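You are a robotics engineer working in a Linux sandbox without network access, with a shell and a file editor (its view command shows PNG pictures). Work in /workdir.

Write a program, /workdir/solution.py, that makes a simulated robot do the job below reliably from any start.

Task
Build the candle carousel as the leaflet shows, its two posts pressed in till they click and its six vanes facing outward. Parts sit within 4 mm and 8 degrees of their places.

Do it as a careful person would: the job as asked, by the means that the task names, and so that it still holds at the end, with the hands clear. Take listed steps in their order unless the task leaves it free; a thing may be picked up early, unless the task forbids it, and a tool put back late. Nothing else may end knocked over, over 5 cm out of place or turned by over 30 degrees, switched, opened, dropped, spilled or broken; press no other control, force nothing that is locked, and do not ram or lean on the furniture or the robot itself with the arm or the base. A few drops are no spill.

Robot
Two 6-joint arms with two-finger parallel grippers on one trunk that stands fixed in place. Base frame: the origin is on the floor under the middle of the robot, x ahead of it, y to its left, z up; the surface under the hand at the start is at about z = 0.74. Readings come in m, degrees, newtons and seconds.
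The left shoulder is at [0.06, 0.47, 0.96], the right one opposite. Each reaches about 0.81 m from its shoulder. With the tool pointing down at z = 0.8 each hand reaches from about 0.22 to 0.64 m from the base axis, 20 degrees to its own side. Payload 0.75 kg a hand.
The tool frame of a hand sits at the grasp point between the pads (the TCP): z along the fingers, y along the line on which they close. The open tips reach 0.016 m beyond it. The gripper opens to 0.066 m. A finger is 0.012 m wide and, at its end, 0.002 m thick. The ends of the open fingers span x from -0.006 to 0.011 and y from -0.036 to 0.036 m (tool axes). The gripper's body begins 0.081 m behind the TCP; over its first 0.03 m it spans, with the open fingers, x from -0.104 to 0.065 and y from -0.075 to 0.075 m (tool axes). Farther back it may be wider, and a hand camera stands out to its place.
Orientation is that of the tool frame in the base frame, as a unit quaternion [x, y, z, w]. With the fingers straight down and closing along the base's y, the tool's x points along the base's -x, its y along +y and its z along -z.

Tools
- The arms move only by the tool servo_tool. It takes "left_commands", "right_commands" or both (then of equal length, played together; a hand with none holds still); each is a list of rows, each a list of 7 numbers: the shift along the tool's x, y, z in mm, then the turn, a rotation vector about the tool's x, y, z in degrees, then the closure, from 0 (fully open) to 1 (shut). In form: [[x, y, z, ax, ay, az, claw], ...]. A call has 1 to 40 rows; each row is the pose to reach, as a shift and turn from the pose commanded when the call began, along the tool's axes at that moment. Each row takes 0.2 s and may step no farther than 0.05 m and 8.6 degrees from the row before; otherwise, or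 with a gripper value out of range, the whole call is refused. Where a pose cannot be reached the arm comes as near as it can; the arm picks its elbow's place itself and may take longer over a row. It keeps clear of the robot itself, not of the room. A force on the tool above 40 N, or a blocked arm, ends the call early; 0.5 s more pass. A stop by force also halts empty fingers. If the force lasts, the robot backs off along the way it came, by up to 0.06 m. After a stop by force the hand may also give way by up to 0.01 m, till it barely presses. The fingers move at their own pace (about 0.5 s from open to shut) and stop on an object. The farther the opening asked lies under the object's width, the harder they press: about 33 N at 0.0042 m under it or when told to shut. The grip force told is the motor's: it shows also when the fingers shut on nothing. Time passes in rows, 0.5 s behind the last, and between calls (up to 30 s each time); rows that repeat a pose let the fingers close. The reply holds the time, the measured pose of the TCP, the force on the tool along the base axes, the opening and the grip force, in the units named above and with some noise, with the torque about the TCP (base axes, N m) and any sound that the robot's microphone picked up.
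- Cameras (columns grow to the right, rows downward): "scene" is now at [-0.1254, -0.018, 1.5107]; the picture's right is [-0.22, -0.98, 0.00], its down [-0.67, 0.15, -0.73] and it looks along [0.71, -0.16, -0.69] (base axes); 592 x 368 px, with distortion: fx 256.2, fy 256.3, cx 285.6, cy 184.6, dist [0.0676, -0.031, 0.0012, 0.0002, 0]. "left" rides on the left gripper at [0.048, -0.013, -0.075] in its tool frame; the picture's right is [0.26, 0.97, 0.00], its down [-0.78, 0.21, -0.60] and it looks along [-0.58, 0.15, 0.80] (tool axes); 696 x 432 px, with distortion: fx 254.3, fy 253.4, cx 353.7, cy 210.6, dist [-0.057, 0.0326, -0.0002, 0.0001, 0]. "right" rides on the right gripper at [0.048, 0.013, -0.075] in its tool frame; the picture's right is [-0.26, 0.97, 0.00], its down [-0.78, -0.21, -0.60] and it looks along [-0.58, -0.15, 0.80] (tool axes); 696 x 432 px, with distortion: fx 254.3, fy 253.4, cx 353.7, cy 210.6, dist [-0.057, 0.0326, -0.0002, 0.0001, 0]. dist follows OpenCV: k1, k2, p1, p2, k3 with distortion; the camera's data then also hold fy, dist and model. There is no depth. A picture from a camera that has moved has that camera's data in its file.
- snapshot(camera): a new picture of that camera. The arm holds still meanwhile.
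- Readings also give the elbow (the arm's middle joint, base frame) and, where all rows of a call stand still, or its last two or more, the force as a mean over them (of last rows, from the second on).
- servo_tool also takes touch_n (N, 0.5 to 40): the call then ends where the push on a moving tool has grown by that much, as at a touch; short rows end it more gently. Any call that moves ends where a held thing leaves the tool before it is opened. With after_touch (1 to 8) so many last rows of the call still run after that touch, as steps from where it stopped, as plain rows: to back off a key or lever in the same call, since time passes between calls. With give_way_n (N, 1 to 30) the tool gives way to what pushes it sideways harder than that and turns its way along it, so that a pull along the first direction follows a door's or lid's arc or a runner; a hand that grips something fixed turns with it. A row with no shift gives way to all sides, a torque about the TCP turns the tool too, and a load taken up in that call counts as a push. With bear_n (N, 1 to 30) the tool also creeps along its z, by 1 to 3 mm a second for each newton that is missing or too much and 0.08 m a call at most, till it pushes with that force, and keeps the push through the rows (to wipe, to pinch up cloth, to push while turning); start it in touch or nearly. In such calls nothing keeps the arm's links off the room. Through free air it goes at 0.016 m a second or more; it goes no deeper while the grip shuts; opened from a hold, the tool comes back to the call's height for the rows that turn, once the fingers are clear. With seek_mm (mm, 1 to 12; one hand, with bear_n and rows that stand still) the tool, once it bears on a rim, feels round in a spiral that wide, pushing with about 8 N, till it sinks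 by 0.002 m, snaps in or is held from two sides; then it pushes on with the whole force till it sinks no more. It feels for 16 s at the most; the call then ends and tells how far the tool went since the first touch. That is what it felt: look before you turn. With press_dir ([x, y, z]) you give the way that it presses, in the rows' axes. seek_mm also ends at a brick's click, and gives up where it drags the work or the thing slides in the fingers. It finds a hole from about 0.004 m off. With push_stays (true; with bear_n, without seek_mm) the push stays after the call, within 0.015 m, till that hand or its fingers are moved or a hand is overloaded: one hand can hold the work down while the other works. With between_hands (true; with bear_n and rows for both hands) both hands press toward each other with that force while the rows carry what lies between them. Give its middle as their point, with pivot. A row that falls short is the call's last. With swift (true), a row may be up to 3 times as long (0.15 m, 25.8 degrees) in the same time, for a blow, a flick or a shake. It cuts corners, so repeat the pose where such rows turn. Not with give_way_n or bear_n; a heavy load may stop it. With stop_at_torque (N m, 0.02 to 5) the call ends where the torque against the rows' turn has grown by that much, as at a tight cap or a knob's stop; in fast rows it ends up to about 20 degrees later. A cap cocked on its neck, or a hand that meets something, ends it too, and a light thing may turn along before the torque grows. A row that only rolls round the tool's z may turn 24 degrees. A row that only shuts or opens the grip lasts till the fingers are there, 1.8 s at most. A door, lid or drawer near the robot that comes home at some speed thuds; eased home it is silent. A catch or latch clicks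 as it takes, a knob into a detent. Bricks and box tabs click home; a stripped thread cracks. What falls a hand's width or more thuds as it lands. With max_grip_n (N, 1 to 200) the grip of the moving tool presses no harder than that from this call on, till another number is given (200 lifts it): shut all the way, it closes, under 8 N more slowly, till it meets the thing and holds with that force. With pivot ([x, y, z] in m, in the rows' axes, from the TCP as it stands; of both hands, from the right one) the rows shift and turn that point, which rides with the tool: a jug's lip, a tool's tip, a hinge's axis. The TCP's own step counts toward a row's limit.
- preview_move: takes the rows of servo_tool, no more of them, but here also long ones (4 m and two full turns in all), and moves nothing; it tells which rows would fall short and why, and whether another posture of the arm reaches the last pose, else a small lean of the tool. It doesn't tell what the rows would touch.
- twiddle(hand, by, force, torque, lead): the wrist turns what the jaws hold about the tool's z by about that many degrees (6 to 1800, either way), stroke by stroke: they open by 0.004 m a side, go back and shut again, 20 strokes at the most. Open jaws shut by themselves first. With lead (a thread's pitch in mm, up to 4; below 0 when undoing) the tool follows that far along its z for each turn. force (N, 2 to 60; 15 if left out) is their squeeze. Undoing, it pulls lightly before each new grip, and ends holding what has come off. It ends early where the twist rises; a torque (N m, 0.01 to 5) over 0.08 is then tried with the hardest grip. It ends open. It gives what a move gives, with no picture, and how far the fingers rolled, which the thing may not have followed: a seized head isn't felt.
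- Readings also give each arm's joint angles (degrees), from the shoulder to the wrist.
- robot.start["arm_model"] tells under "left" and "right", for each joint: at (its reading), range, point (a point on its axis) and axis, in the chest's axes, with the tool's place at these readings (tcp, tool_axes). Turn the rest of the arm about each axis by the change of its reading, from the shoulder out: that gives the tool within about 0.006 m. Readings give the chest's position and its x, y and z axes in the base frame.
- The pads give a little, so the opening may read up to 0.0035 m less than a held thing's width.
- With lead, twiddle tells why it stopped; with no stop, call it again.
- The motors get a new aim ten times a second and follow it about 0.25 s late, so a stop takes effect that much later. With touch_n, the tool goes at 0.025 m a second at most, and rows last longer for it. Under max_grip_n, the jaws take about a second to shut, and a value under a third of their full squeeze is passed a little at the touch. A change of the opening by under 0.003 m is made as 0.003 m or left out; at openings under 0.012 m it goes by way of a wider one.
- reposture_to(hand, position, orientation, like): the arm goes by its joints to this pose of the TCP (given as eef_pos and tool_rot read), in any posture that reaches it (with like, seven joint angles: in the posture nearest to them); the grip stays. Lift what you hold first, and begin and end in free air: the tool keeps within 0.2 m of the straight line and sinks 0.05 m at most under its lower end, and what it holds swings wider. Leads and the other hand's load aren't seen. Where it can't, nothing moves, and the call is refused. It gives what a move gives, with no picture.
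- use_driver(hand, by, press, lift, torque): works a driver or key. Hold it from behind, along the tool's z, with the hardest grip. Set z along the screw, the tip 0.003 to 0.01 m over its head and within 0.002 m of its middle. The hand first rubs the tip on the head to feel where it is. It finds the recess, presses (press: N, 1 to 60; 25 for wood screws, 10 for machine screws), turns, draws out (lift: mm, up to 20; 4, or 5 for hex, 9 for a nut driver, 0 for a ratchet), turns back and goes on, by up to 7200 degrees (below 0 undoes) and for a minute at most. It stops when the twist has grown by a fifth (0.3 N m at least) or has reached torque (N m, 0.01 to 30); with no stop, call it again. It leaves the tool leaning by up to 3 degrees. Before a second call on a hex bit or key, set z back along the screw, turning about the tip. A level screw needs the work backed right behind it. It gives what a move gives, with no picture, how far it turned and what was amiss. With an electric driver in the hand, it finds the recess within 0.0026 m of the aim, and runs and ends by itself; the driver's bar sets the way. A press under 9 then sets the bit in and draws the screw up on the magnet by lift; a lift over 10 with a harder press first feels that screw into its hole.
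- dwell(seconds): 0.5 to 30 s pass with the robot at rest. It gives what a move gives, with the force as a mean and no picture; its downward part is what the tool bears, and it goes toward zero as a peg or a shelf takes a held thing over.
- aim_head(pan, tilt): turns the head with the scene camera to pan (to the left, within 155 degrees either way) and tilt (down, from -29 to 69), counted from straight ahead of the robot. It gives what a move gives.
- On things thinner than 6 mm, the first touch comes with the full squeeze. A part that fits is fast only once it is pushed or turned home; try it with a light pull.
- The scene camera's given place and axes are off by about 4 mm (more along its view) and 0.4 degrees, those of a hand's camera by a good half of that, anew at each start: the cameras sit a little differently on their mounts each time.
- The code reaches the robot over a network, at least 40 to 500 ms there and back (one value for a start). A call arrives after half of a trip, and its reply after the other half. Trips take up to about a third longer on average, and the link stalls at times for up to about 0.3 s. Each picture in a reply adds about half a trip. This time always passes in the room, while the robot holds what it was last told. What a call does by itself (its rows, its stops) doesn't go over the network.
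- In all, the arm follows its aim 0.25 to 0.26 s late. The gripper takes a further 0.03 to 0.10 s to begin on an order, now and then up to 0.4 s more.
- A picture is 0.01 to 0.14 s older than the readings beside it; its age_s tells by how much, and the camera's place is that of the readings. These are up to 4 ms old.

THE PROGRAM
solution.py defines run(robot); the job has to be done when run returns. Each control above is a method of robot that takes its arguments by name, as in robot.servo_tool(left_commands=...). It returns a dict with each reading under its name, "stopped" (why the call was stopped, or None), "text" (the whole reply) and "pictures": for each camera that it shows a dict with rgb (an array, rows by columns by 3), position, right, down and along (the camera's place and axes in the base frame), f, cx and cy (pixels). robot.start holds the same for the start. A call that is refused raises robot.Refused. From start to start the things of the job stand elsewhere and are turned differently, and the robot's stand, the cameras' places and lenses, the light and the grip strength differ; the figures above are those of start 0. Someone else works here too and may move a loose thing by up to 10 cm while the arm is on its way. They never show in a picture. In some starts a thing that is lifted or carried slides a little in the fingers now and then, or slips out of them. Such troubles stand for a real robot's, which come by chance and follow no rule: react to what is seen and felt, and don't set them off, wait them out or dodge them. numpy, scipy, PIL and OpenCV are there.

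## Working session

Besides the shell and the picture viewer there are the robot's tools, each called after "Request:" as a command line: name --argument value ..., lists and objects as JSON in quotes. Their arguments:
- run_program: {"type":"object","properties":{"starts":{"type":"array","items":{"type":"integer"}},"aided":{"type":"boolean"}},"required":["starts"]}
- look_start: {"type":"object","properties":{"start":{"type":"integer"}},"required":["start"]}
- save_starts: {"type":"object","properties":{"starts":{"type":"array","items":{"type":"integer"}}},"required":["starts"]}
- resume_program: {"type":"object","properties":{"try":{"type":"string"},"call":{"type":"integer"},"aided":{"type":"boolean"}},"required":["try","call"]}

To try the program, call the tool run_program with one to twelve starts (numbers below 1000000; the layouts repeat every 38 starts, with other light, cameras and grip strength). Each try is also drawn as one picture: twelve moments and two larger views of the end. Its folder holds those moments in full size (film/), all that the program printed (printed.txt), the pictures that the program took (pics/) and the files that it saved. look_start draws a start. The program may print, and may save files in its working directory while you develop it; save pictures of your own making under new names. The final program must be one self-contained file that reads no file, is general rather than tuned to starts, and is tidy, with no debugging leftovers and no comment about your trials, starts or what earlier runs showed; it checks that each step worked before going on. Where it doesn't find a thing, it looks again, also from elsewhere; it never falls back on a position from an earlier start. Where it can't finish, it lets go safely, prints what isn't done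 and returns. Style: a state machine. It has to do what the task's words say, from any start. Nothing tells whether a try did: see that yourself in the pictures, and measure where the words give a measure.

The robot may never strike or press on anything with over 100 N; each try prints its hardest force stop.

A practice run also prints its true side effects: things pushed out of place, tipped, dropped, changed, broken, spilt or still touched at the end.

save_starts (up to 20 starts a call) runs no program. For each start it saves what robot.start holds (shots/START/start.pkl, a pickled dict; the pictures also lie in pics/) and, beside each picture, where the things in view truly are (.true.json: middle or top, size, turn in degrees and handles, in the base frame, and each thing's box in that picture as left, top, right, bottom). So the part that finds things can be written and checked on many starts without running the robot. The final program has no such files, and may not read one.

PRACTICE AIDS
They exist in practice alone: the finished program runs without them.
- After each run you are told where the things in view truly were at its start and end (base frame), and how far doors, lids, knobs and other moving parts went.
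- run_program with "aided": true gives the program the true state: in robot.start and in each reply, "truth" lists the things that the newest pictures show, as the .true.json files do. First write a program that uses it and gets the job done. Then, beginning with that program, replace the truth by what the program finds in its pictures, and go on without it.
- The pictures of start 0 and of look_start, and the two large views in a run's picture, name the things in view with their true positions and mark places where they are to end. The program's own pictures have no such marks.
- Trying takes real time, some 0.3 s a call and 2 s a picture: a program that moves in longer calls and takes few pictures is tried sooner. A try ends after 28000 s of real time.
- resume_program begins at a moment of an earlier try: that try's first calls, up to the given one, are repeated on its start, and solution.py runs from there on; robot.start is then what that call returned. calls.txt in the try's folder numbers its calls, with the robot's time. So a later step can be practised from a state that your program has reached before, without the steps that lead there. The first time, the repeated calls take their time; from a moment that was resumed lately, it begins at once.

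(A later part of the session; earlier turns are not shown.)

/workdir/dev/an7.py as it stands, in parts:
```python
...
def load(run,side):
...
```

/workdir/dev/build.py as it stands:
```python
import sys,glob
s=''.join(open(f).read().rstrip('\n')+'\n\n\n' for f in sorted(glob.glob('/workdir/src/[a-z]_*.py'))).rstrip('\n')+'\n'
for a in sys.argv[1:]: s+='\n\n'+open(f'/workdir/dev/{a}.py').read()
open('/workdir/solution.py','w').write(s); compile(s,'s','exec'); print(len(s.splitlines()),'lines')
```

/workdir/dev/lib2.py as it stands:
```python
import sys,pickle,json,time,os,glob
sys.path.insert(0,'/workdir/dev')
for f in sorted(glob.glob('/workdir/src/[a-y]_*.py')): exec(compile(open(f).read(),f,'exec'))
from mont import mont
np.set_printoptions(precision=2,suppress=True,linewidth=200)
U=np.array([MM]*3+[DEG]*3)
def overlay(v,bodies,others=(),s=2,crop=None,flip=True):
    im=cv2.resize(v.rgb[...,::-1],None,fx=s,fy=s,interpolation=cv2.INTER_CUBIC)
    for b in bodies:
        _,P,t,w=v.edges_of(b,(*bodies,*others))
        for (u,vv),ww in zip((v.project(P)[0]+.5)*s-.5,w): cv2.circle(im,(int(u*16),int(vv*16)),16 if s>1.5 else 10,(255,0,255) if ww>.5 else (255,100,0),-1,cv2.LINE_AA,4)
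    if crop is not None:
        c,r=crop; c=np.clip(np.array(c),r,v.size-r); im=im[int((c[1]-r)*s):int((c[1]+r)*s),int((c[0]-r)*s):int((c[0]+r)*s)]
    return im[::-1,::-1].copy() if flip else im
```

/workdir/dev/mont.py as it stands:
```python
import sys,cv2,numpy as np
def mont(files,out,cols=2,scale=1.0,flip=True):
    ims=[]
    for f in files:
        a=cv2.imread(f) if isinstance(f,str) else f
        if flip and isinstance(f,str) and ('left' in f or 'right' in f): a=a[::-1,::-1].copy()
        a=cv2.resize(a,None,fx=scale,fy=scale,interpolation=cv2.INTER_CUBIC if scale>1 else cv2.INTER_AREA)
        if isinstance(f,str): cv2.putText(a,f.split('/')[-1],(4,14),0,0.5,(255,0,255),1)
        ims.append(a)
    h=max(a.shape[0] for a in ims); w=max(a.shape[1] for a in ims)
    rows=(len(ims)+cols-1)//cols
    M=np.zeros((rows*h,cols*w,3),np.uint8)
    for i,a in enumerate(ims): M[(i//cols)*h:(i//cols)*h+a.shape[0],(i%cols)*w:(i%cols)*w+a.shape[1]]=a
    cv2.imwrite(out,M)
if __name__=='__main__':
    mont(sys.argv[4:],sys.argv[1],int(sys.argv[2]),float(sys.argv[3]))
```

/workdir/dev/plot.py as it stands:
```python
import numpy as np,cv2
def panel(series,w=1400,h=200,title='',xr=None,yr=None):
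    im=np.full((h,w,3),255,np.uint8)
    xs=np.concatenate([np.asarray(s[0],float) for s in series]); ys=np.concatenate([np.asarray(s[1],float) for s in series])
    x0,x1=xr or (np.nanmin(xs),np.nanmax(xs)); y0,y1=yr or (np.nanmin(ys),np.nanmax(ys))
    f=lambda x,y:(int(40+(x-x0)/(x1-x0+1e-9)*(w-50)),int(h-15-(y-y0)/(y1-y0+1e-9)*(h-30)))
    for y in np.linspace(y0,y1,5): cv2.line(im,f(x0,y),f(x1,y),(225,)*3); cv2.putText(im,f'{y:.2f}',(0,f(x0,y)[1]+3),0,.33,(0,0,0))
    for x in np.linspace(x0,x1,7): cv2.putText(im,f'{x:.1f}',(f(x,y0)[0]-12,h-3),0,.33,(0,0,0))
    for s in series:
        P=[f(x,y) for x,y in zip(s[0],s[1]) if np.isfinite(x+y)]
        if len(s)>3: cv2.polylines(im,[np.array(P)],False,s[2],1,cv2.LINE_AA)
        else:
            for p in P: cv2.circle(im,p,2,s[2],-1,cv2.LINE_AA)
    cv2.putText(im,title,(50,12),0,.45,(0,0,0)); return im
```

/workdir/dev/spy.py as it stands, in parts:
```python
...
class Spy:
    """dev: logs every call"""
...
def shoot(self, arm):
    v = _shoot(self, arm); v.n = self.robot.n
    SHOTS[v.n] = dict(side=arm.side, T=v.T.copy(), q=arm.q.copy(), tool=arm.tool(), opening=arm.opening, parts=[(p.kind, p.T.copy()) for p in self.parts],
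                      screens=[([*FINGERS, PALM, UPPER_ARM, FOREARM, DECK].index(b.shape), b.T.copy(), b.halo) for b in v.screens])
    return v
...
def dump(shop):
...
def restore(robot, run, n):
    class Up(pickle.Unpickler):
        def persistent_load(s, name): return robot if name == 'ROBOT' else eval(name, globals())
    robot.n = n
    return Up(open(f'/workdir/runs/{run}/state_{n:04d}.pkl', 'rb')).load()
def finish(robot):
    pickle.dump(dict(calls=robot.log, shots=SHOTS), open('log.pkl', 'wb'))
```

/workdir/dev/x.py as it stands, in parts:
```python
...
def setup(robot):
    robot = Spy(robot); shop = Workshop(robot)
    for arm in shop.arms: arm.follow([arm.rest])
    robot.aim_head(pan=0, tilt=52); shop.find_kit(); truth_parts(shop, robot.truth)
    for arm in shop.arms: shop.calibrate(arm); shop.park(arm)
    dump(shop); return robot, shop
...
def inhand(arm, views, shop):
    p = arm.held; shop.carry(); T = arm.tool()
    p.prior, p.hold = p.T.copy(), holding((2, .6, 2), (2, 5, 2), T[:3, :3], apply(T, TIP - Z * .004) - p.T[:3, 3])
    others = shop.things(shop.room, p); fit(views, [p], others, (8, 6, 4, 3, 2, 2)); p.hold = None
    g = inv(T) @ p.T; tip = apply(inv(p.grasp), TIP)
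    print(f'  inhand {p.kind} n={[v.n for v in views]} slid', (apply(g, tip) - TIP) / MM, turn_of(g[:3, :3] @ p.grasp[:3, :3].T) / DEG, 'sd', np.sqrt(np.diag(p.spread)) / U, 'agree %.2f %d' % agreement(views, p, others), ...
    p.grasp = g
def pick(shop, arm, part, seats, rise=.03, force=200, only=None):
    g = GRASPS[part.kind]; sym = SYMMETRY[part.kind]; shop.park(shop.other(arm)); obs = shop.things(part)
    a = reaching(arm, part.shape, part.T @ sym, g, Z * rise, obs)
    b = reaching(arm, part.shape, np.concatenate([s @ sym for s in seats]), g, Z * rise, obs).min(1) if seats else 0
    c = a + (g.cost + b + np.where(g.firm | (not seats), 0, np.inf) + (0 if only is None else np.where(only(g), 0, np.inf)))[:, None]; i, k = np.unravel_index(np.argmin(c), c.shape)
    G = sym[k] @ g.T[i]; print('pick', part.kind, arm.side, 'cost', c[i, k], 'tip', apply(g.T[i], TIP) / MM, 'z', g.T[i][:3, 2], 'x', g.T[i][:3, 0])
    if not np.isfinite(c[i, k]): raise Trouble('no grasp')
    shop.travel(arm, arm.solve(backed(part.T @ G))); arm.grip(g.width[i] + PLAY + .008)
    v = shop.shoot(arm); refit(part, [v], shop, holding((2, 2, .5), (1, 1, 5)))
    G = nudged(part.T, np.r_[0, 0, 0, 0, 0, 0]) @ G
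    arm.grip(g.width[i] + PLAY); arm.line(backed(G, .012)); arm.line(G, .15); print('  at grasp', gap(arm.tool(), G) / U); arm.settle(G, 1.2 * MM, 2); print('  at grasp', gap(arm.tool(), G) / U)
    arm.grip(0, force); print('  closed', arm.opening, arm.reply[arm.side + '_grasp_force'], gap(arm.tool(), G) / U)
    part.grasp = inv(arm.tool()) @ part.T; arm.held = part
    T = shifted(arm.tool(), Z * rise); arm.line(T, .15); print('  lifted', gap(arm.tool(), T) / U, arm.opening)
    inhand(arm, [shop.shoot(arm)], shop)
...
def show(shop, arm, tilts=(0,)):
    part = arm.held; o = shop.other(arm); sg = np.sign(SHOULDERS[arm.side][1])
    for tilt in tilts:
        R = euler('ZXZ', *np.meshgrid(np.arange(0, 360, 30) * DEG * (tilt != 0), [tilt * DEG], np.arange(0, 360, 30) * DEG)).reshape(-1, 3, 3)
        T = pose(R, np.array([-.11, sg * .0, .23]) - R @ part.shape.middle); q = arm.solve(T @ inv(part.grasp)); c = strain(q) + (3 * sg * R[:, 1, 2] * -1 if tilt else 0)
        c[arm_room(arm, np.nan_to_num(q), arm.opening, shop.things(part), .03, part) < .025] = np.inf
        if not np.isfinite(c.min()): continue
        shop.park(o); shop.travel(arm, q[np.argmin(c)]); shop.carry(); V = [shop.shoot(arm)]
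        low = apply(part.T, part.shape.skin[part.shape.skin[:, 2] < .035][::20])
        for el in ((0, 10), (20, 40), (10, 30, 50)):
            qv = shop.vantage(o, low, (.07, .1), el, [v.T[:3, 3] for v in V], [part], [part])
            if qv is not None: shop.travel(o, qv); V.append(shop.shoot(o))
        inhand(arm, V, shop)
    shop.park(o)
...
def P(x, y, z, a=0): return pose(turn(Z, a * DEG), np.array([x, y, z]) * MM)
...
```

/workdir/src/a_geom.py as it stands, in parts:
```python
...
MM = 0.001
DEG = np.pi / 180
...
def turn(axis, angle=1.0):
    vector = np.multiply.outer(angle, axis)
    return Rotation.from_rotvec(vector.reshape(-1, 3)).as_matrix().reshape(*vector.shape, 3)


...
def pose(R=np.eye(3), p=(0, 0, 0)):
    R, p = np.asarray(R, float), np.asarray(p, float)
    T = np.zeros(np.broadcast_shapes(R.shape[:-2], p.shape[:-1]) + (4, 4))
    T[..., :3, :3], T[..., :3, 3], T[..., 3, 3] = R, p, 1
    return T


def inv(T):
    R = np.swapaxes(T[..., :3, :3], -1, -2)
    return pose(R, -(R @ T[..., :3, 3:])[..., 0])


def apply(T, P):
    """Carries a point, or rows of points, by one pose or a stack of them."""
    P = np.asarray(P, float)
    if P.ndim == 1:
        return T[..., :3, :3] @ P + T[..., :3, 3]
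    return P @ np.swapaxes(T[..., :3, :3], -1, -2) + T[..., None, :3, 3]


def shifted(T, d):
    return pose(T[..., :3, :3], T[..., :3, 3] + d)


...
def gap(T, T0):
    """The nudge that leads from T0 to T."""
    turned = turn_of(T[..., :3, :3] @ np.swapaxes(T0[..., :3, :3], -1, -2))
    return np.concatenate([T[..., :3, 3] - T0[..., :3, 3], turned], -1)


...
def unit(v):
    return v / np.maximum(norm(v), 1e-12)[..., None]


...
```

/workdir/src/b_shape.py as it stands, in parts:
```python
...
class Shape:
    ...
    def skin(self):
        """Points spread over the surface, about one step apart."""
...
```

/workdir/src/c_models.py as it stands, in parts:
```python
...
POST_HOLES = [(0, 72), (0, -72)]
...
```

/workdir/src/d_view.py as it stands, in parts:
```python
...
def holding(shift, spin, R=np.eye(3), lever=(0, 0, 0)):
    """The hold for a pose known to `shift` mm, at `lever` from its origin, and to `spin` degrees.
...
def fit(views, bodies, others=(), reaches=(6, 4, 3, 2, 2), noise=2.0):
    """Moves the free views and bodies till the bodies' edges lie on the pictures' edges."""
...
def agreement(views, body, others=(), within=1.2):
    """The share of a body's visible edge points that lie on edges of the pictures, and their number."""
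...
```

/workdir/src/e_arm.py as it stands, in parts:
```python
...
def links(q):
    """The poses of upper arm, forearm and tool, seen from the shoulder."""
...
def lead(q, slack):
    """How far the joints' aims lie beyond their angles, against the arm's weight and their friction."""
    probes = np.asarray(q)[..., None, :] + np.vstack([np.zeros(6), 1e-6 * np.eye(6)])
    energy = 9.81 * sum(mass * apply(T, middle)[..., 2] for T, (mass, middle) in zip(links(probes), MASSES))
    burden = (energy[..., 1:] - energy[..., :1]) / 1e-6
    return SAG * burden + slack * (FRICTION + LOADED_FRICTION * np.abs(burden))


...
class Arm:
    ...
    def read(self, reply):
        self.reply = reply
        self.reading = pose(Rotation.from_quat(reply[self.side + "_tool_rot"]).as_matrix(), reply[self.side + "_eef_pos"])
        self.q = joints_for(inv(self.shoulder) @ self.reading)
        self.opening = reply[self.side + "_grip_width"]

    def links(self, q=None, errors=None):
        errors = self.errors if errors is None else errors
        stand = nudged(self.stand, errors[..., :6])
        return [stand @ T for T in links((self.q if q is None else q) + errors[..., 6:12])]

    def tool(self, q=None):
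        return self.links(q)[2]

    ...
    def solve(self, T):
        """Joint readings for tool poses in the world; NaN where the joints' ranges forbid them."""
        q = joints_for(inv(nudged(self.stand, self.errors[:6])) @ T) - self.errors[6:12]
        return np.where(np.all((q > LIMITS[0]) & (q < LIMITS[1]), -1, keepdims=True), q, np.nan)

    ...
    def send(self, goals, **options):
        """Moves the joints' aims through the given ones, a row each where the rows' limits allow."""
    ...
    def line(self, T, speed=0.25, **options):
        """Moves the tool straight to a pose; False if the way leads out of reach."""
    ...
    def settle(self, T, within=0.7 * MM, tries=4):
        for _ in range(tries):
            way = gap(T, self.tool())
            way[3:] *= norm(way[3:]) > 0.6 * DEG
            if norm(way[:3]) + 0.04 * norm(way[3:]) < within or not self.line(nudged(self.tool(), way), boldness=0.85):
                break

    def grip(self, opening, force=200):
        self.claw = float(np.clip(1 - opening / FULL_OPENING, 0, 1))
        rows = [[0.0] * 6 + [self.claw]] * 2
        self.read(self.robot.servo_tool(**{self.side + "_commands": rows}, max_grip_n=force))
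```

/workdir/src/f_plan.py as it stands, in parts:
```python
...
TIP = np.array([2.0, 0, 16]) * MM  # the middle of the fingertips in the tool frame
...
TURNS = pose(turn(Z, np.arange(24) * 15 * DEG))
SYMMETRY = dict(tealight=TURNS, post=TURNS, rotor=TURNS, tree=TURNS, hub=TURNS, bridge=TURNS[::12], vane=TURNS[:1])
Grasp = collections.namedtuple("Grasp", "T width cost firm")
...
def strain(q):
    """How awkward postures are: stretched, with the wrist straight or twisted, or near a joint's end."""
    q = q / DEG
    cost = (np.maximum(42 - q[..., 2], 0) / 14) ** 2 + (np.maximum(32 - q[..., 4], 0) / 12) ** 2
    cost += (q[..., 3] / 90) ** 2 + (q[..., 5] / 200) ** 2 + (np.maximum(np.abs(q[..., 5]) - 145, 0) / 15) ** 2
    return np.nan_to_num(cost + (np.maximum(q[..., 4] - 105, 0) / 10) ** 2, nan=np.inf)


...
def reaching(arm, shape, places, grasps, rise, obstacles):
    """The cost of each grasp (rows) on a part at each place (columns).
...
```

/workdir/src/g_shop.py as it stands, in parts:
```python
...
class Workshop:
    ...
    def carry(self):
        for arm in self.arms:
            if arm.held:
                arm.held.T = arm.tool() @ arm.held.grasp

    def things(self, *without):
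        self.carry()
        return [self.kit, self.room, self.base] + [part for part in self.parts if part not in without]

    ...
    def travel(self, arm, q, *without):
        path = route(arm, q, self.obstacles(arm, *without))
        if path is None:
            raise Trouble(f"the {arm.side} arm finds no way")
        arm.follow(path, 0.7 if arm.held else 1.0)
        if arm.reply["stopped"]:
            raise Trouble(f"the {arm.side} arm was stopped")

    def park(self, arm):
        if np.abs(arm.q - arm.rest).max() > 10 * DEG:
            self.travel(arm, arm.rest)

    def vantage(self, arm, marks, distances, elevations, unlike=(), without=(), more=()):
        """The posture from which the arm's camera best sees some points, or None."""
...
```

View /workdir/pics/m.png

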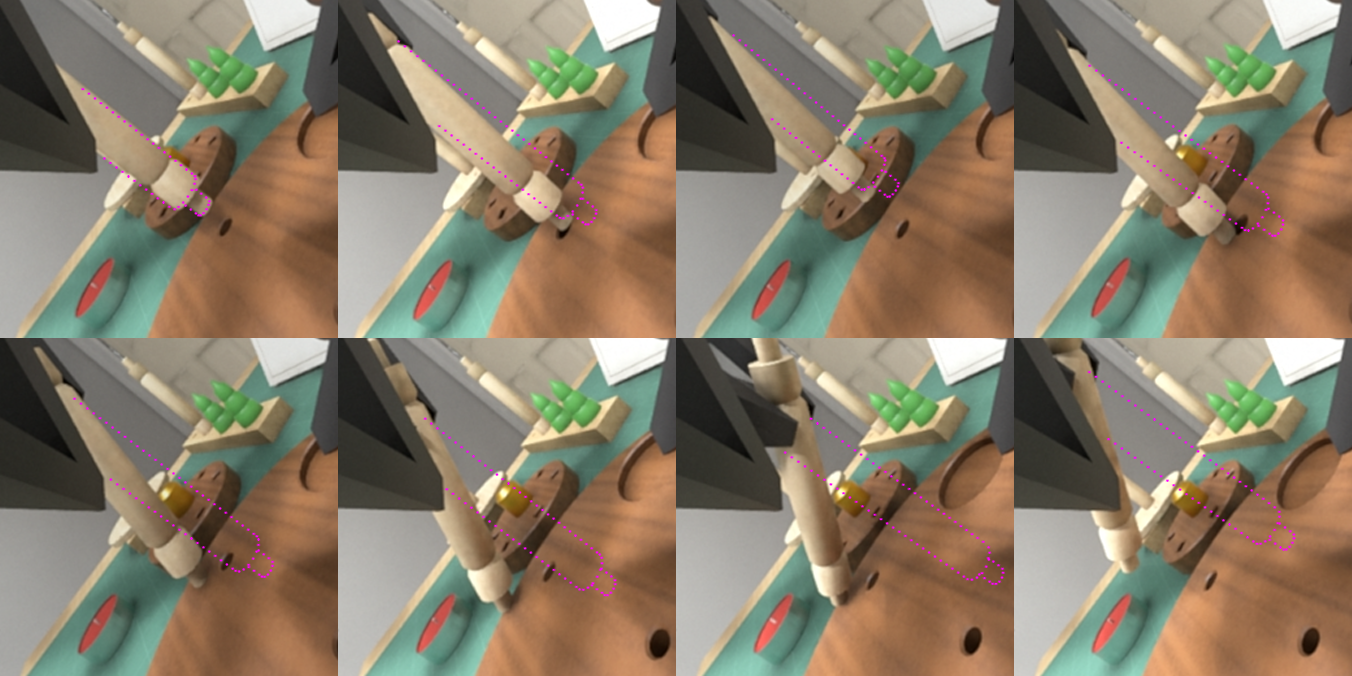

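View /workdir/pics/m2.png

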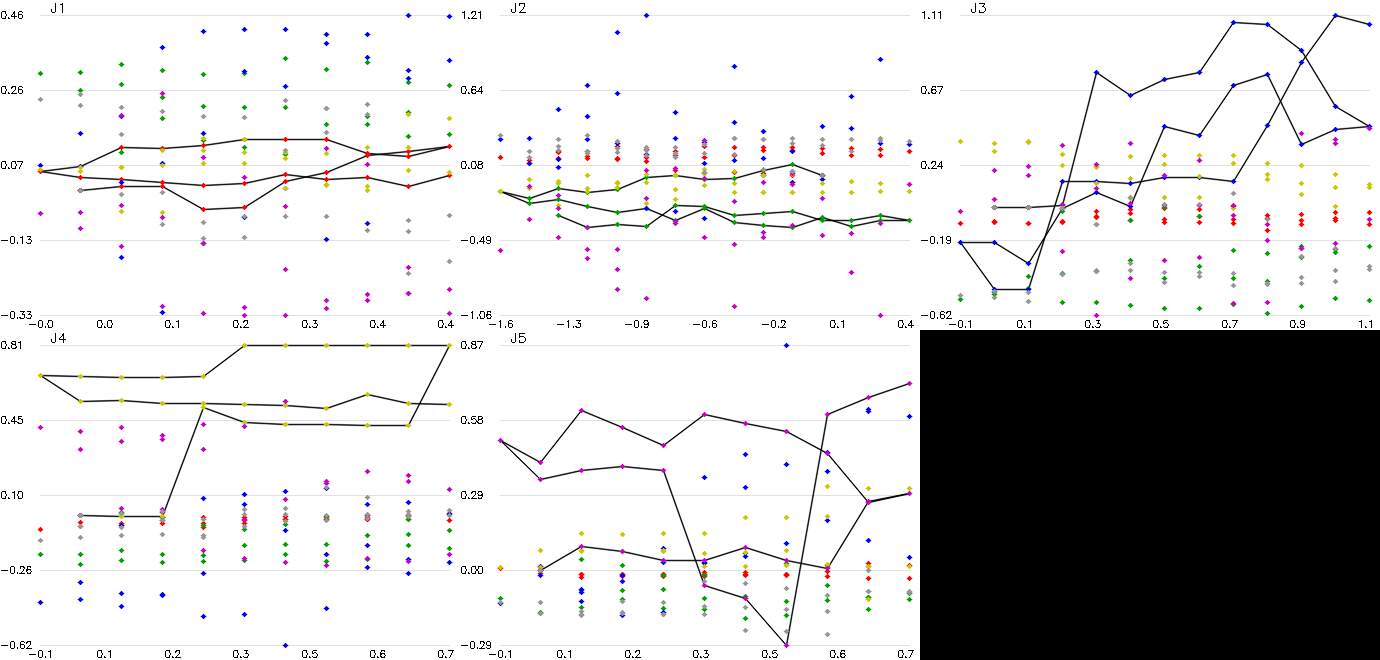

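```bash
cd /workdir; cat > dev/z3.py <<'EOF'
exec(open('dev/lib2.py').read())
from plot import panel
rec=pickle.load(open('runs/013_start36/steps.pkl','rb'))
A=np.array([x[1] for x in rec]); Q=np.array([x[2] for x in rec]); t=np.array([x[3] for x in rec]); k=np.arange(len(A))
C=[r for n,name,kw,r in pickle.load(open('runs/013_start36/log.pkl','rb'))['calls'] if 49<=n<49+len(A)]
QA=np.array([r['left_joint angles'] for r in C]); print(Q[0]/DEG, np.diff(t)[:20]); print(C[5]['text'])
ims=[]
for j in range(6):
    qa=QA[:,[0,1,3,4,5,6][j]]*[-1,1,1,-1,1,-1][j]
    ims.append(panel([(k,(A[:,j]-A[0,j])/DEG,(0,180,0),'l'),(k,(Q[:,j]-Q[0,j])/DEG,(0,0,255),'l'),(k,qa-qa[0],(255,0,0))],h=120,title=f'J{j+1}'))
ga=gap(links(A)[2],links(A[0])[2])/U; gq=gap(links(Q)[2],links(Q[0])[2])/U
for j in range(3): ims.append(panel([(k,ga[:,j],(0,180,0),'l'),(k,gq[:,j],(0,0,255),'l')],h=120,title='xyz'[j]))
cv2.imwrite('pics/m.png',np.vstack(ims))
EOF
python dev/z3.py
```

```text
[-48.3   46.01  49.17   2.87  64.48  -6.01] [1.1 1.1 1.1 1.  1.1 1.1 1.1 1.1 1.1 1.  1.1 1.1 1.  1.1 1.1 1.1 1.  1.1 1.1 1.1]
time_s: 97.4
left_eef_pos: [0.4832, 0.0094, 0.9104]
left_tool_rot: [0.362, 0.915, -0.058, 0.168]
left_contact_force: [-0.6, 1.9, 2.2]
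left_wrist_torque: [-0.05, -0.02, 0.0]
left_grip_width: 0.0144
left_grasp_force: 33.5
left_joint angles: [48.3, 46.2, 0.0, 49.0, -2.9, 64.7, 5.8]
left_elbow: [0.232, 0.2781, 1.1251]
right_eef_pos: [0.3337, -0.3973, 1.1484]
right_tool_rot: [-0.127, 0.976, 0.022, 0.173]
right_contact_force: [1.2, 0.7, 0.5]
right_wrist_torque: [0.01, 0.0, 0.0]
right_grip_width: 0.0659
right_grasp_force: 0.1
right_joint angles: [14.9, -25.4, 0.0, 100.1, 0.0, 85.3, 0.0]
right_elbow: [-0.0118, -0.4889, 1.257]
left joints allow a turn about the tool's z of: [180.0, -170.0]
chest position: [-0.0, 0.0, 0.96]
chest axes: [[1.0, 0.0, 0.0], [0.0, 1.0, 0.0], [0.0, 0.0, 1.0]]
head pan, tilt: [0.0, 52.0]
```

View /workdir/pics/m.png

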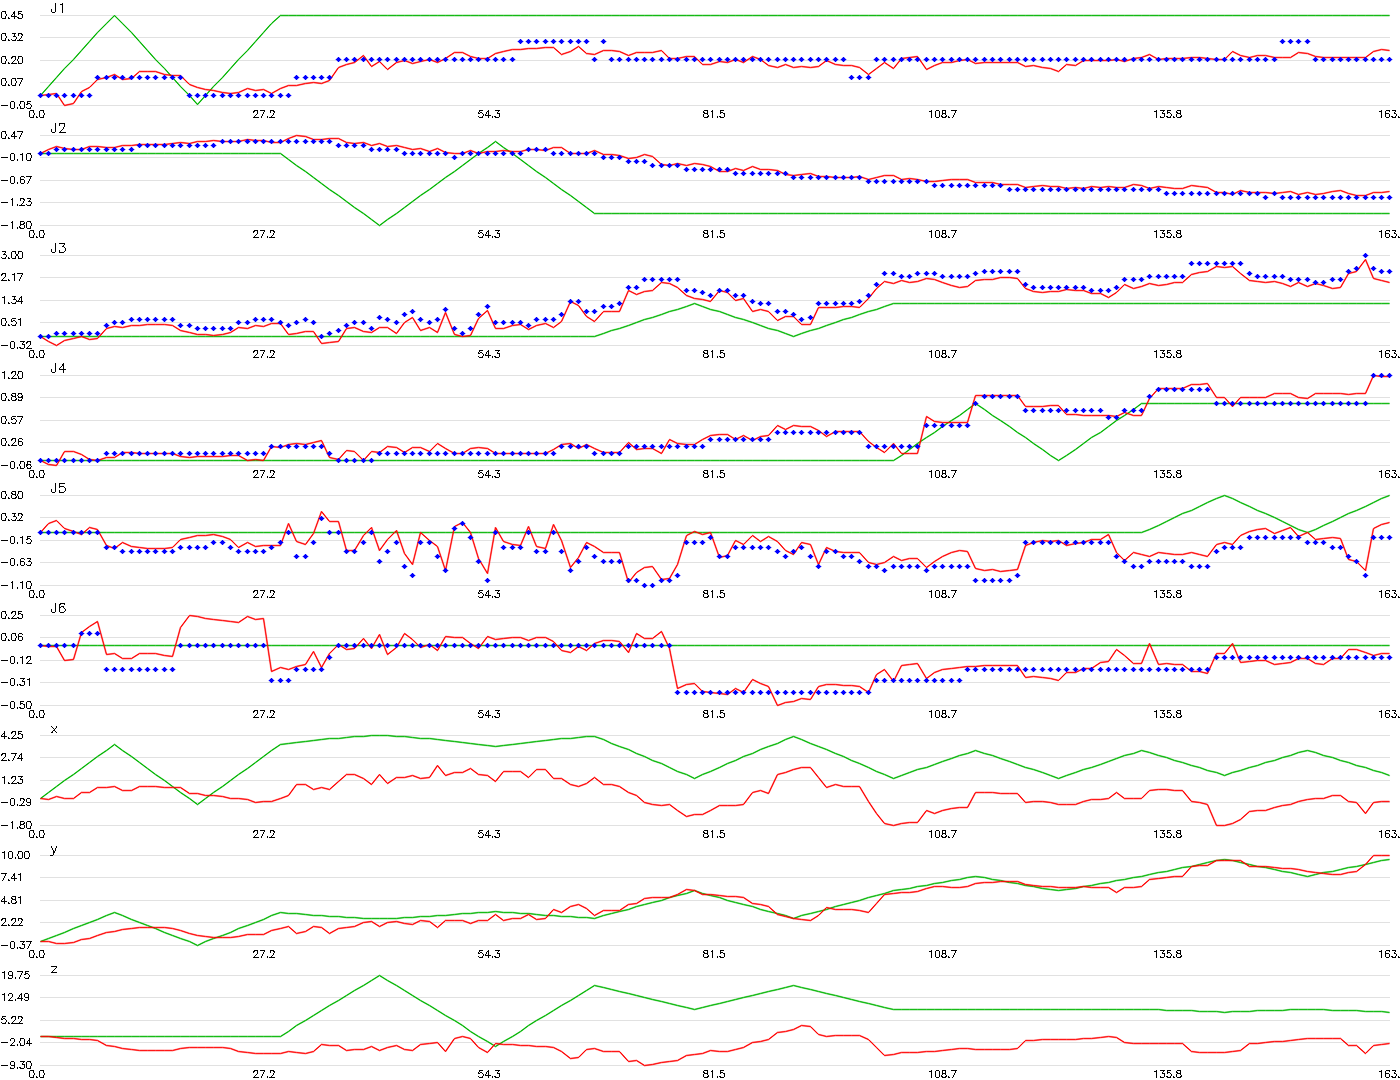

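```bash
cd /workdir; cat > dev/e5.py <<'EOF'
def run(robot):
    try:
        robot = Spy(robot); shop = restore(robot, '013_start36', 48); arm = shop.arms[0]; rec = []
        def note(tag): rec.append((tag, arm.aim.copy(), arm.q.copy(), robot.t, np.array(arm.reply['left_joint angles']), np.r_[arm.reply['left_contact_force'], arm.reply['left_wrist_torque']]))
        note('s')
        for i in range(8): arm.read(robot.dwell(seconds=1)); note('dwell')
        for i in range(12): arm.send([arm.aim]); note('zero')
        for i in range(5): arm.send([arm.aim] * 8); note('zero8')
        for i in range(5): arm.read(robot.dwell(seconds=1)); note('dwell')
        for i in range(16): arm.send([arm.aim + np.eye(6)[5] * (-1) ** i * 2 * DEG]); note('roll')
        for i in range(16): arm.send([arm.aim + np.eye(6)[5] * (-1) ** i * .01 * DEG]); note('tiny')
        for i in range(16): arm.send([arm.aim + np.eye(6)[1] * (-1) ** (i + 1) * 3 * DEG]); note('j2')
        for i in range(16): arm.send(list(np.linspace(arm.aim, arm.aim + np.eye(6)[1] * (-1) ** (i + 1) * 3 * DEG, 7)[1:])); note('j2slow')
        for i in range(16): arm.send([arm.aim + np.eye(6)[2] * (-1) ** (i + 1) * 1.5 * DEG]); note('j3')
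        for i in range(16): arm.send([arm.aim + np.eye(6)[0] * (-1) ** (i + 1) * 1 * DEG]); note('j1')
        pickle.dump(rec, open('steps.pkl', 'wb'))
    except Exception: traceback.print_exc(file=__import__('sys').stdout)
    finish(robot)
EOF
python dev/build.py spy x e5; sed -n 44,52p runs/013_start36/calls.txt
cat > dev/z3.py <<'EOF'
exec(open('dev/lib2.py').read())
from plot import panel
rec=pickle.load(open(glob.glob(f'runs/{sys.argv[1]}*/steps.pkl')[0],'rb'))
A=np.array([x[1] for x in rec]); Q=np.array([x[2] for x in rec]); t=np.array([x[3] for x in rec]); k=np.arange(len(A)); QA=np.array([x[4] for x in rec])
print([(i,r[0]) for i,r in enumerate(rec) if i==0 or rec[i-1][0]!=r[0]])
ims=[]
for j in range(6):
    qa=QA[:,[0,1,3,4,5,6][j]]*[-1,1,1,-1,1,-1][j]
    ims.append(panel([(k,(A[:,j]-A[0,j])/DEG,(0,180,0),'l'),(k,(Q[:,j]-Q[0,j])/DEG,(0,0,255),'l'),(k,qa-qa[0],(255,0,0))],h=130,title=f'J{j+1}'))
ga=gap(links(A)[2],links(A[0])[2])/U; gq=gap(links(Q)[2],links(Q[0])[2])/U
for j in range(3): ims.append(panel([(k,gq[:,j],(0,0,255),'l')],h=120,title='xyz'[j]))
cv2.imwrite('pics/m.png',np.vstack(ims))
EOF
```

```text
1263 lines
44 82.2 s servo_tool
45 83.7 s servo_tool
46 85.8 s servo_tool
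47 86.2 s snapshot
48 91.0 s servo_tool
49 92.0 s servo_tool
50 93.1 s servo_tool
51 94.2 s servo_tool
52 95.3 s servo_tool
```

Request:
resume_program --try "013_start36" --call 48

```text
start 36: the program ran to its end; ended at 261 s after 126 calls; force stops 0; side effects: carousel post is still touched; picture: runs/014_start36/film.png
truly, at the start (base frame, m): red tealight middle [0.333, -0.104, 0.757], turned -159.0 degrees; red tealight middle [0.314, 0.023, 0.757], turned -106.0 degrees; red tealight middle [0.316, 0.15, 0.757], turned 57.0 degrees; red tealight middle [0.402, 0.132, 0.757], turned -90.0 degrees; carousel rotor middle [0.475, 0.232, 0.829], turned -90.0 degrees; little tree middle [0.58, 0.157, 0.784], turned -90.0 degrees; little tree middle [0.58, 0.107, 0.784], turned -90.0 degrees; bridge bar middle [0.59, -0.283, 0.765], turned -90.0 degrees; vane hub middle [0.495, 0.117, 0.768], turned -90.0 degrees; carousel vane middle [0.371, -0.208, 0.767], turned 0.0 degrees; carousel vane middle [0.371, -0.273, 0.767], turned 0.0 degrees; carousel vane middle [0.424, -0.333, 0.771], turned -3.0 degrees; carousel vane middle [0.486, -0.208, 0.767], turned 0.0 degrees; carousel vane middle [0.468, -0.294, 0.765], turned 163.0 degrees; carousel vane middle [0.334, -0.418, 0.754], turned -1.0 degrees; carousel post middle [0.58, 0.262, 0.817], turned -90.0 degrees
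truly, at the end (base frame, m): red tealight middle [0.333, -0.104, 0.757], turned -159.0 degrees; red tealight middle [0.314, 0.023, 0.757], turned -106.0 degrees; red tealight middle [0.316, 0.15, 0.757], turned 57.0 degrees; red tealight middle [0.402, 0.132, 0.757], turned -90.0 degrees; carousel rotor middle [0.475, 0.232, 0.829], turned -90.0 degrees; little tree middle [0.58, 0.157, 0.784], turned -90.0 degrees; little tree middle [0.58, 0.107, 0.784], turned -90.0 degrees; bridge bar middle [0.59, -0.283, 0.765], turned -90.0 degrees; vane hub middle [0.495, 0.117, 0.768], turned -90.0 degrees; carousel vane middle [0.371, -0.208, 0.767], turned 0.0 degrees; carousel vane middle [0.371, -0.273, 0.767], turned 0.0 degrees; carousel vane middle [0.424, -0.333, 0.771], turned -3.0 degrees; carousel vane middle [0.486, -0.208, 0.767], turned 0.0 degrees; carousel vane middle [0.468, -0.295, 0.765], turned 163.0 degrees; carousel vane middle [0.334, -0.418, 0.754], turned -1.0 degrees; carousel post middle [0.48, 0.01, 0.854], turned -105.0 degrees
```

```bash
cd /workdir; python dev/z3.py 014
```

```text
[(0, 's'), (1, 'dwell'), (9, 'zero'), (21, 'zero8'), (26, 'dwell'), (31, 'roll'), (47, 'tiny'), (63, 'j2'), (79, 'j2slow'), (95, 'j3'), (111, 'j1')]
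```

View /workdir/pics/m.png

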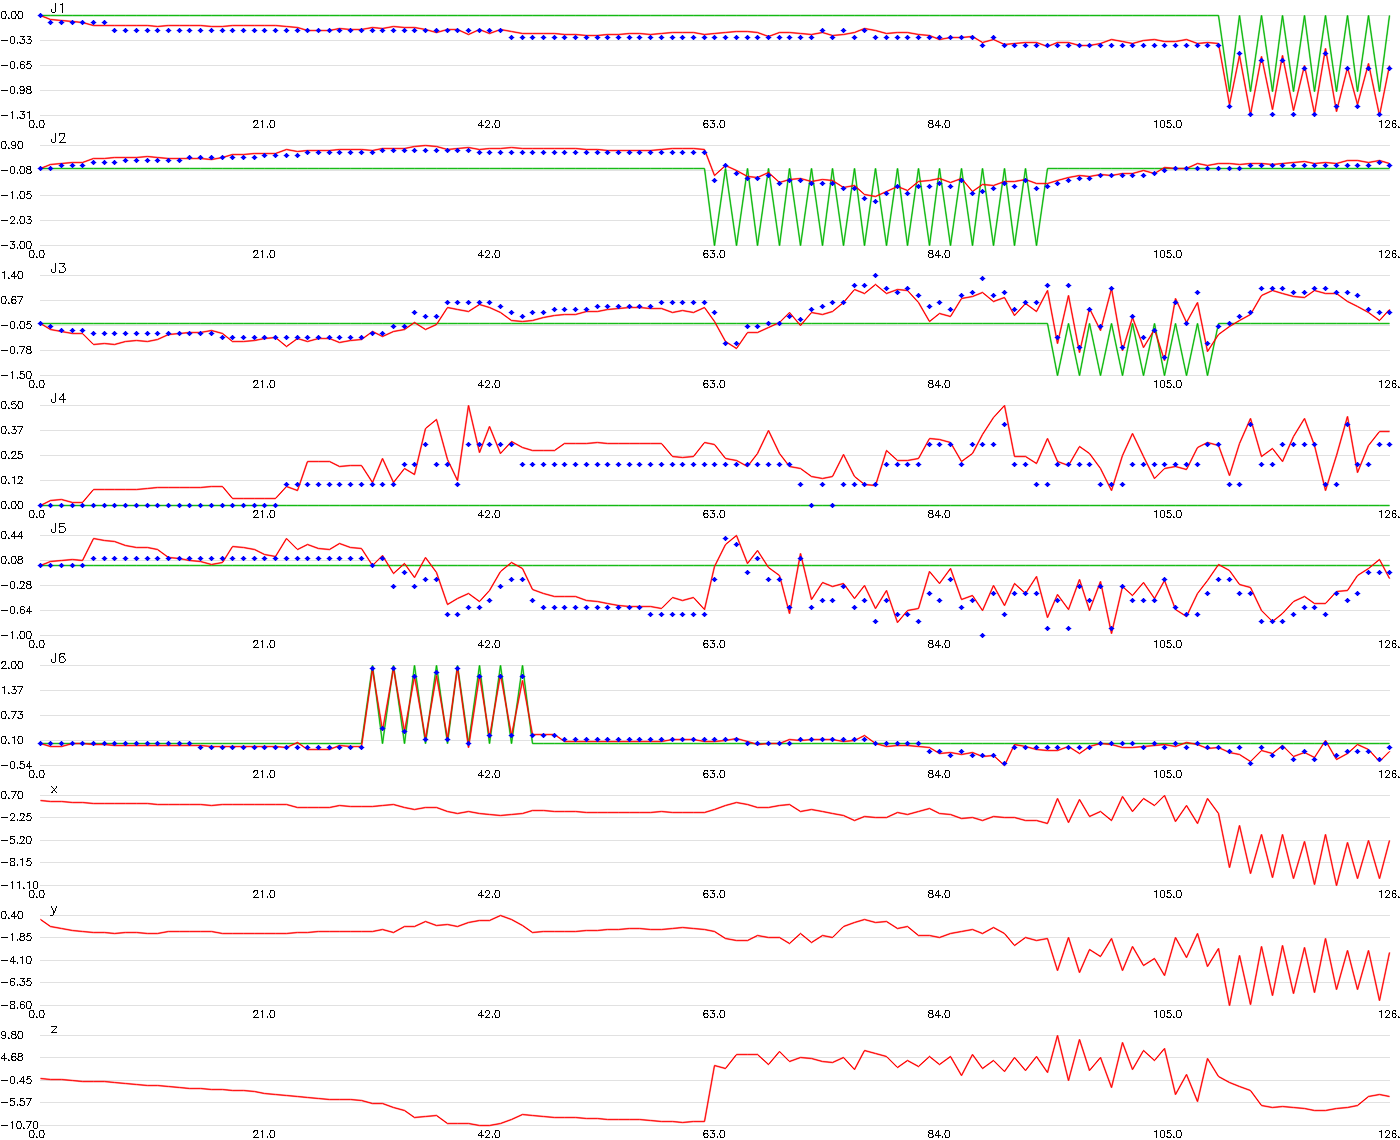

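```bash
cd /workdir; cat > dev/e5.py <<'EOF'
def run(robot):
    try:
        robot = Spy(robot); shop = restore(robot, '013_start36', 48); arm = shop.arms[0]; rec = []
        def note(tag): rec.append((tag, arm.aim.copy(), arm.q.copy(), robot.t, np.array(arm.reply['left_joint angles']), np.r_[arm.reply['left_contact_force'], arm.reply['left_wrist_torque']]))
        note('s')
        for o in (dict(give_way_n=30), dict(touch_n=30)):
            tag = list(o)[0][:4]
            for i in range(10): arm.send([arm.aim + np.eye(6)[5] * (-1) ** i * 2 * DEG], **o); note(tag + 'roll')
            for i in range(10): arm.send([arm.aim + np.eye(6)[2] * (-1) ** (i + 1) * 1.5 * DEG], **o); note(tag + 'j3')
            for i in range(10): arm.send([arm.aim + np.eye(6)[0] * (-1) ** (i + 1) * 1 * DEG], **o); note(tag + 'j1')
            for i in range(24): arm.send([arm.aim + np.eye(6)[4] * (-1) ** (i // 12) * .08 * DEG], **o); note(tag + 'j5')
        pickle.dump(rec, open('steps.pkl', 'wb'))
    except Exception: traceback.print_exc(file=__import__('sys').stdout)
    finish(robot)
EOF
python dev/build.py spy x e5
```

```text
1259 lines
```

Request:
resume_program --try "013_start36" --call 48

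```text
start 36: the program ran to its end; ended at 214 s after 108 calls; force stops 0; side effects: carousel post is still touched; picture: runs/015_start36/film.png
truly, at the start (base frame, m): red tealight middle [0.333, -0.104, 0.757], turned -159.0 degrees; red tealight middle [0.314, 0.023, 0.757], turned -106.0 degrees; red tealight middle [0.316, 0.15, 0.757], turned 57.0 degrees; red tealight middle [0.402, 0.132, 0.757], turned -90.0 degrees; carousel rotor middle [0.475, 0.232, 0.829], turned -90.0 degrees; little tree middle [0.58, 0.157, 0.784], turned -90.0 degrees; little tree middle [0.58, 0.107, 0.784], turned -90.0 degrees; bridge bar middle [0.59, -0.283, 0.765], turned -90.0 degrees; vane hub middle [0.495, 0.117, 0.768], turned -90.0 degrees; carousel vane middle [0.371, -0.208, 0.767], turned 0.0 degrees; carousel vane middle [0.371, -0.273, 0.767], turned 0.0 degrees; carousel vane middle [0.424, -0.333, 0.771], turned -3.0 degrees; carousel vane middle [0.486, -0.208, 0.767], turned 0.0 degrees; carousel vane middle [0.468, -0.294, 0.765], turned 163.0 degrees; carousel vane middle [0.334, -0.418, 0.754], turned -1.0 degrees; carousel post middle [0.58, 0.262, 0.817], turned -90.0 degrees
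truly, at the end (base frame, m): red tealight middle [0.333, -0.104, 0.757], turned -159.0 degrees; red tealight middle [0.314, 0.023, 0.757], turned -106.0 degrees; red tealight middle [0.316, 0.15, 0.757], turned 57.0 degrees; red tealight middle [0.402, 0.132, 0.757], turned -90.0 degrees; carousel rotor middle [0.475, 0.232, 0.829], turned -90.0 degrees; little tree middle [0.58, 0.157, 0.784], turned -90.0 degrees; little tree middle [0.58, 0.107, 0.784], turned -90.0 degrees; bridge bar middle [0.59, -0.283, 0.765], turned -90.0 degrees; vane hub middle [0.495, 0.117, 0.768], turned -90.0 degrees; carousel vane middle [0.371, -0.208, 0.767], turned 0.0 degrees; carousel vane middle [0.371, -0.273, 0.767], turned 0.0 degrees; carousel vane middle [0.424, -0.333, 0.771], turned -3.0 degrees; carousel vane middle [0.486, -0.208, 0.767], turned 0.0 degrees; carousel vane middle [0.468, -0.295, 0.765], turned 163.0 degrees; carousel vane middle [0.334, -0.418, 0.754], turned -1.0 degrees; carousel post middle [0.484, 0.012, 0.849], turned -104.0 degrees
```

```bash
cd /workdir; python dev/z3.py 015; head -c 1500 runs/015*/printed.txt
```

```text
[(0, 's'), (1, 'giveroll'), (11, 'givej3'), (21, 'givej1'), (31, 'givej5'), (55, 'toucroll'), (65, 'toucj3'), (75, 'toucj1'), (85, 'toucj5')]
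```

View /workdir/pics/m.png

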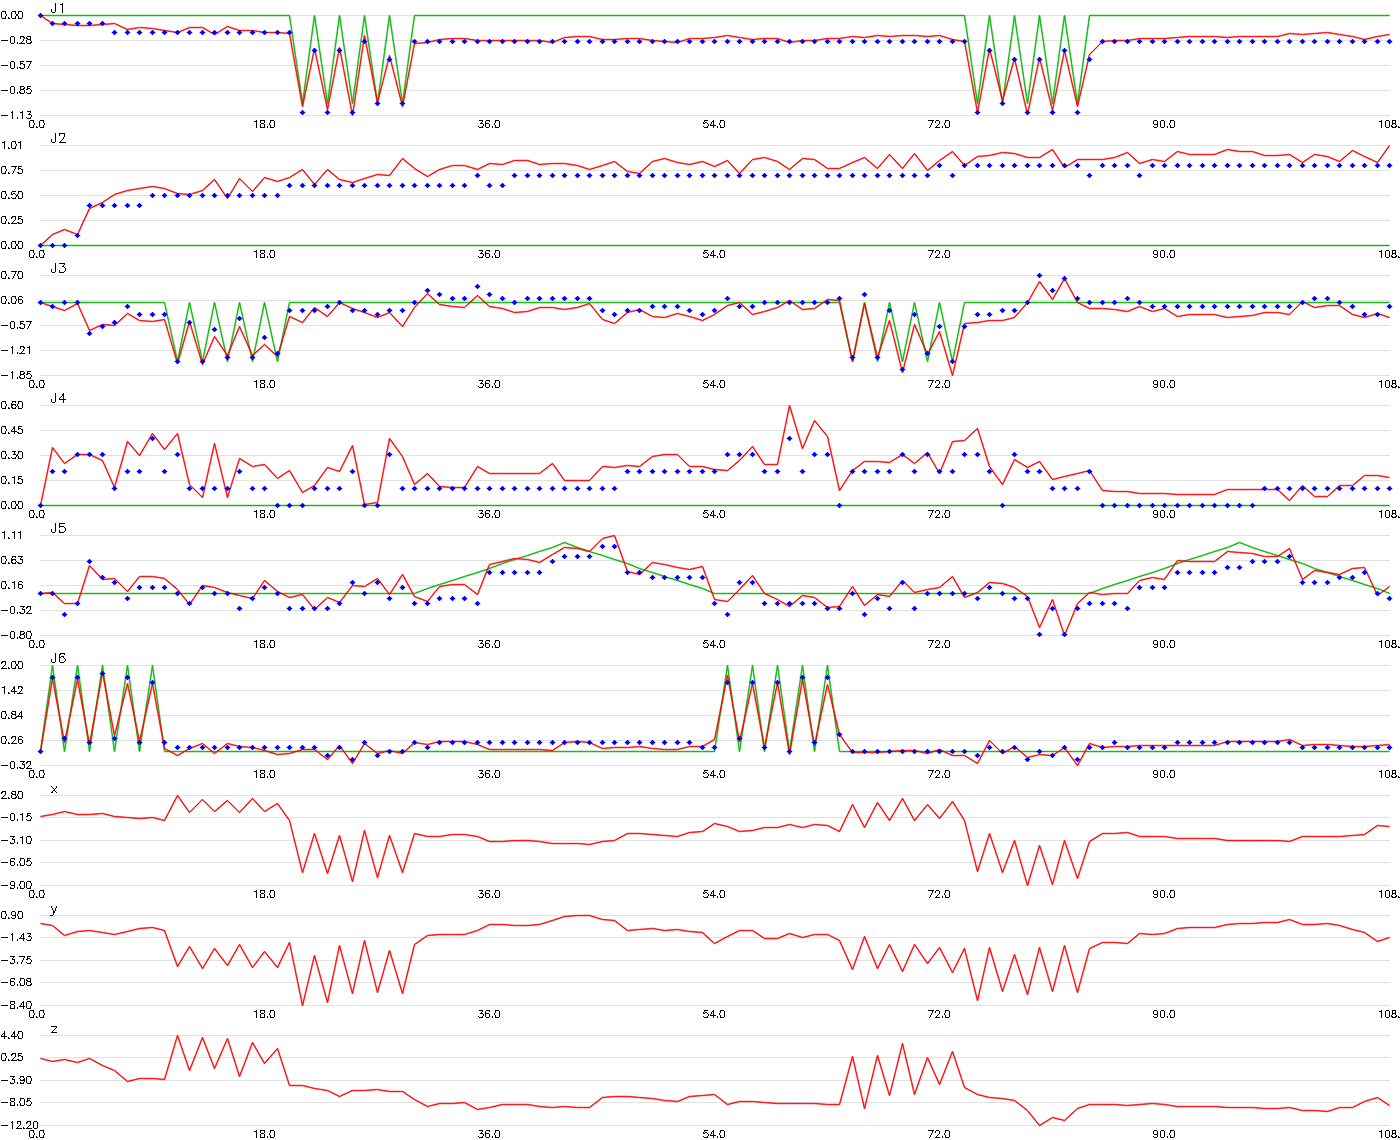

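```bash
cd /workdir; python - <<'EOF'
s=open('dev/x.py').read()
s=s.replace("arm.settle(G, 1.2 * MM, 2); print('  at grasp', gap(arm.tool(), G) / U)","pass")
s=s.replace("for el in ((0, 10), (20, 40), (10, 30, 50)):","for el in ((-10, 0, 10), (20, 40), (-10, 10, 30, 50), (0, 30, 60)):")
open('dev/x.py','w').write(s)
EOF
cat > dev/e6.py <<'EOF'
def stroke(arm, T, lift):
    top, bottom = arm.solve(np.array([shifted(T, Z * lift), T])); s = np.clip((bottom - top) / (0.15 * DEG), -1, 1)
    way = np.linspace(top, bottom, 5)
    arm.send([top + lead(top, -s)] * 2 + list(way + lead(way, s))); arm.slack = s
def quiet_inhand(arm, views, shop, hold=(1, .3, 1)):
    p = arm.held; shop.carry(); T = arm.tool(); g0 = p.grasp
    p.prior, p.hold = p.T.copy(), holding(hold, (1, 3, 1), T[:3, :3], apply(T, TIP - Z * .004) - p.T[:3, 3])
    others = shop.things(shop.room, p); fit(views, [p], others, (6, 4, 3, 2, 2)); p.hold = None; p.grasp = inv(T) @ p.T
    return (p.grasp[:3, 3] - g0[:3, 3]) / MM, agreement(views, p, others)[0]
def pecks(robot, shop):
    L, R = shop.arms; arm = L
    part = [p for p in shop.parts if p.kind == 'post'][0]; seat = P(*POST_HOLES[0], 17); pick(shop, L, part, [P(*POST_HOLES[0], 5.7)], only=lambda g: apply(g.T, TIP)[:, 2] < .07)
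    sym = SYMMETRY['post']
    g = Grasp(inv(part.grasp)[None], np.array([arm.opening]), 0, 0); c = reaching(arm, Shape0, seat @ sym, g, Z * .02, shop.things(part))[0]; k = np.argmin(c)
    seat = seat @ sym[k]
    shop.travel(arm, arm.solve(shifted(seat, Z * .03) @ inv(part.grasp))); arm.line(shifted(seat, Z * .01) @ inv(part.grasp)); shop.carry(); V = [shop.shoot(arm)]
    Pm = np.vstack([apply(part.T, part.shape.skin[part.shape.skin[:, 2] < .015][::10]), apply(seat, TURNS[:, :3, 0] * .005) + Z * .001])
    qv = shop.vantage(R, Pm, (.06, .08, .12, .18, .25), (20, 35, 50), [V[0].T[:3, 3]], [part], [part])
    shop.travel(R, qv); V.append(shop.shoot(R)); inhand(arm, V, shop); dump(shop); rec = []
    for tilt, n in ((0, 22), (8, 16), (-8, 12)):
        axis = unit(np.cross(Z, arm.tool()[:3, 1])); Rt = turn(axis, tilt * DEG); low = -unit(np.cross(axis, Z)) * np.sign(tilt) * -1
        goal = pose(Rt @ seat[:3, :3], seat[:3, 3] - low * .0005); bias = np.zeros(3)
        arm.line(shifted(goal, Z * .012) @ inv(part.grasp))
        for i in range(n):
            h = .003 if i < 2 else -.0035
            stroke(arm, shifted(goal, Z * h + bias) @ inv(part.grasp), .007 if i < 2 else .010); shop.carry(); e0 = (part.T[:3, 3] - goal[:3, 3]); F = arm.reply['left_contact_force']
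            slid, ag = quiet_inhand(arm, [shop.shoot(arm), shop.shoot(R)], shop); e = part.T[:3, 3] - goal[:3, 3]
            print(tilt, i, 'read', e0 / MM, 'seen', e / MM, 'slid', slid, 'ag %.2f' % ag, 'F', F, 'bias', bias / MM, 'IN' if e[2] < -.0015 else '')
            bias -= (e - Z * h) * ([.8, .8, .8] if i < 2 else [.4, .4, 0])
def shows(robot, shop):
    L, R = shop.arms; of = lambda k: [p for p in shop.parts if p.kind == k]
    for arm, kind, at, tilts in ((L, 'tree', (-130, 20), (0, 70)), (R, 'vane', (-20, -50), (0, 80)), (L, 'hub', (-10, 100), (0, 80)), (R, 'bridge', (110, -100), (0, 80)), (L, 'post', (-150, 100), (0, 60)), (L, 'rotor', (0, 0), (0, 50))):
        try:
            p = of(kind)[0]; pick(shop, arm, p, [], .035 if kind == 'rotor' else .03); show(shop, arm, tilts)
            T = np.array([pose(s[:3, :3], (at[0] * MM, at[1] * MM, .03)) @ inv(p.grasp) for s in TURNS]); q = arm.solve(T); shop.travel(arm, q[np.argmin(strain(q))])
        except Trouble as e: print('trouble', e)
        arm.grip(.066); shop.parts.remove(p); arm.held = None; shop.park(arm)
def run(robot):
    try:
        robot, shop = setup(robot)
        (pecks if shop.base.T[1, 3] > 0 else shows)(robot, shop)
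    except Exception: traceback.print_exc(file=__import__('sys').stdout)
    finish(robot)
EOF
python dev/build.py spy x e6
```

```text
1288 lines
```

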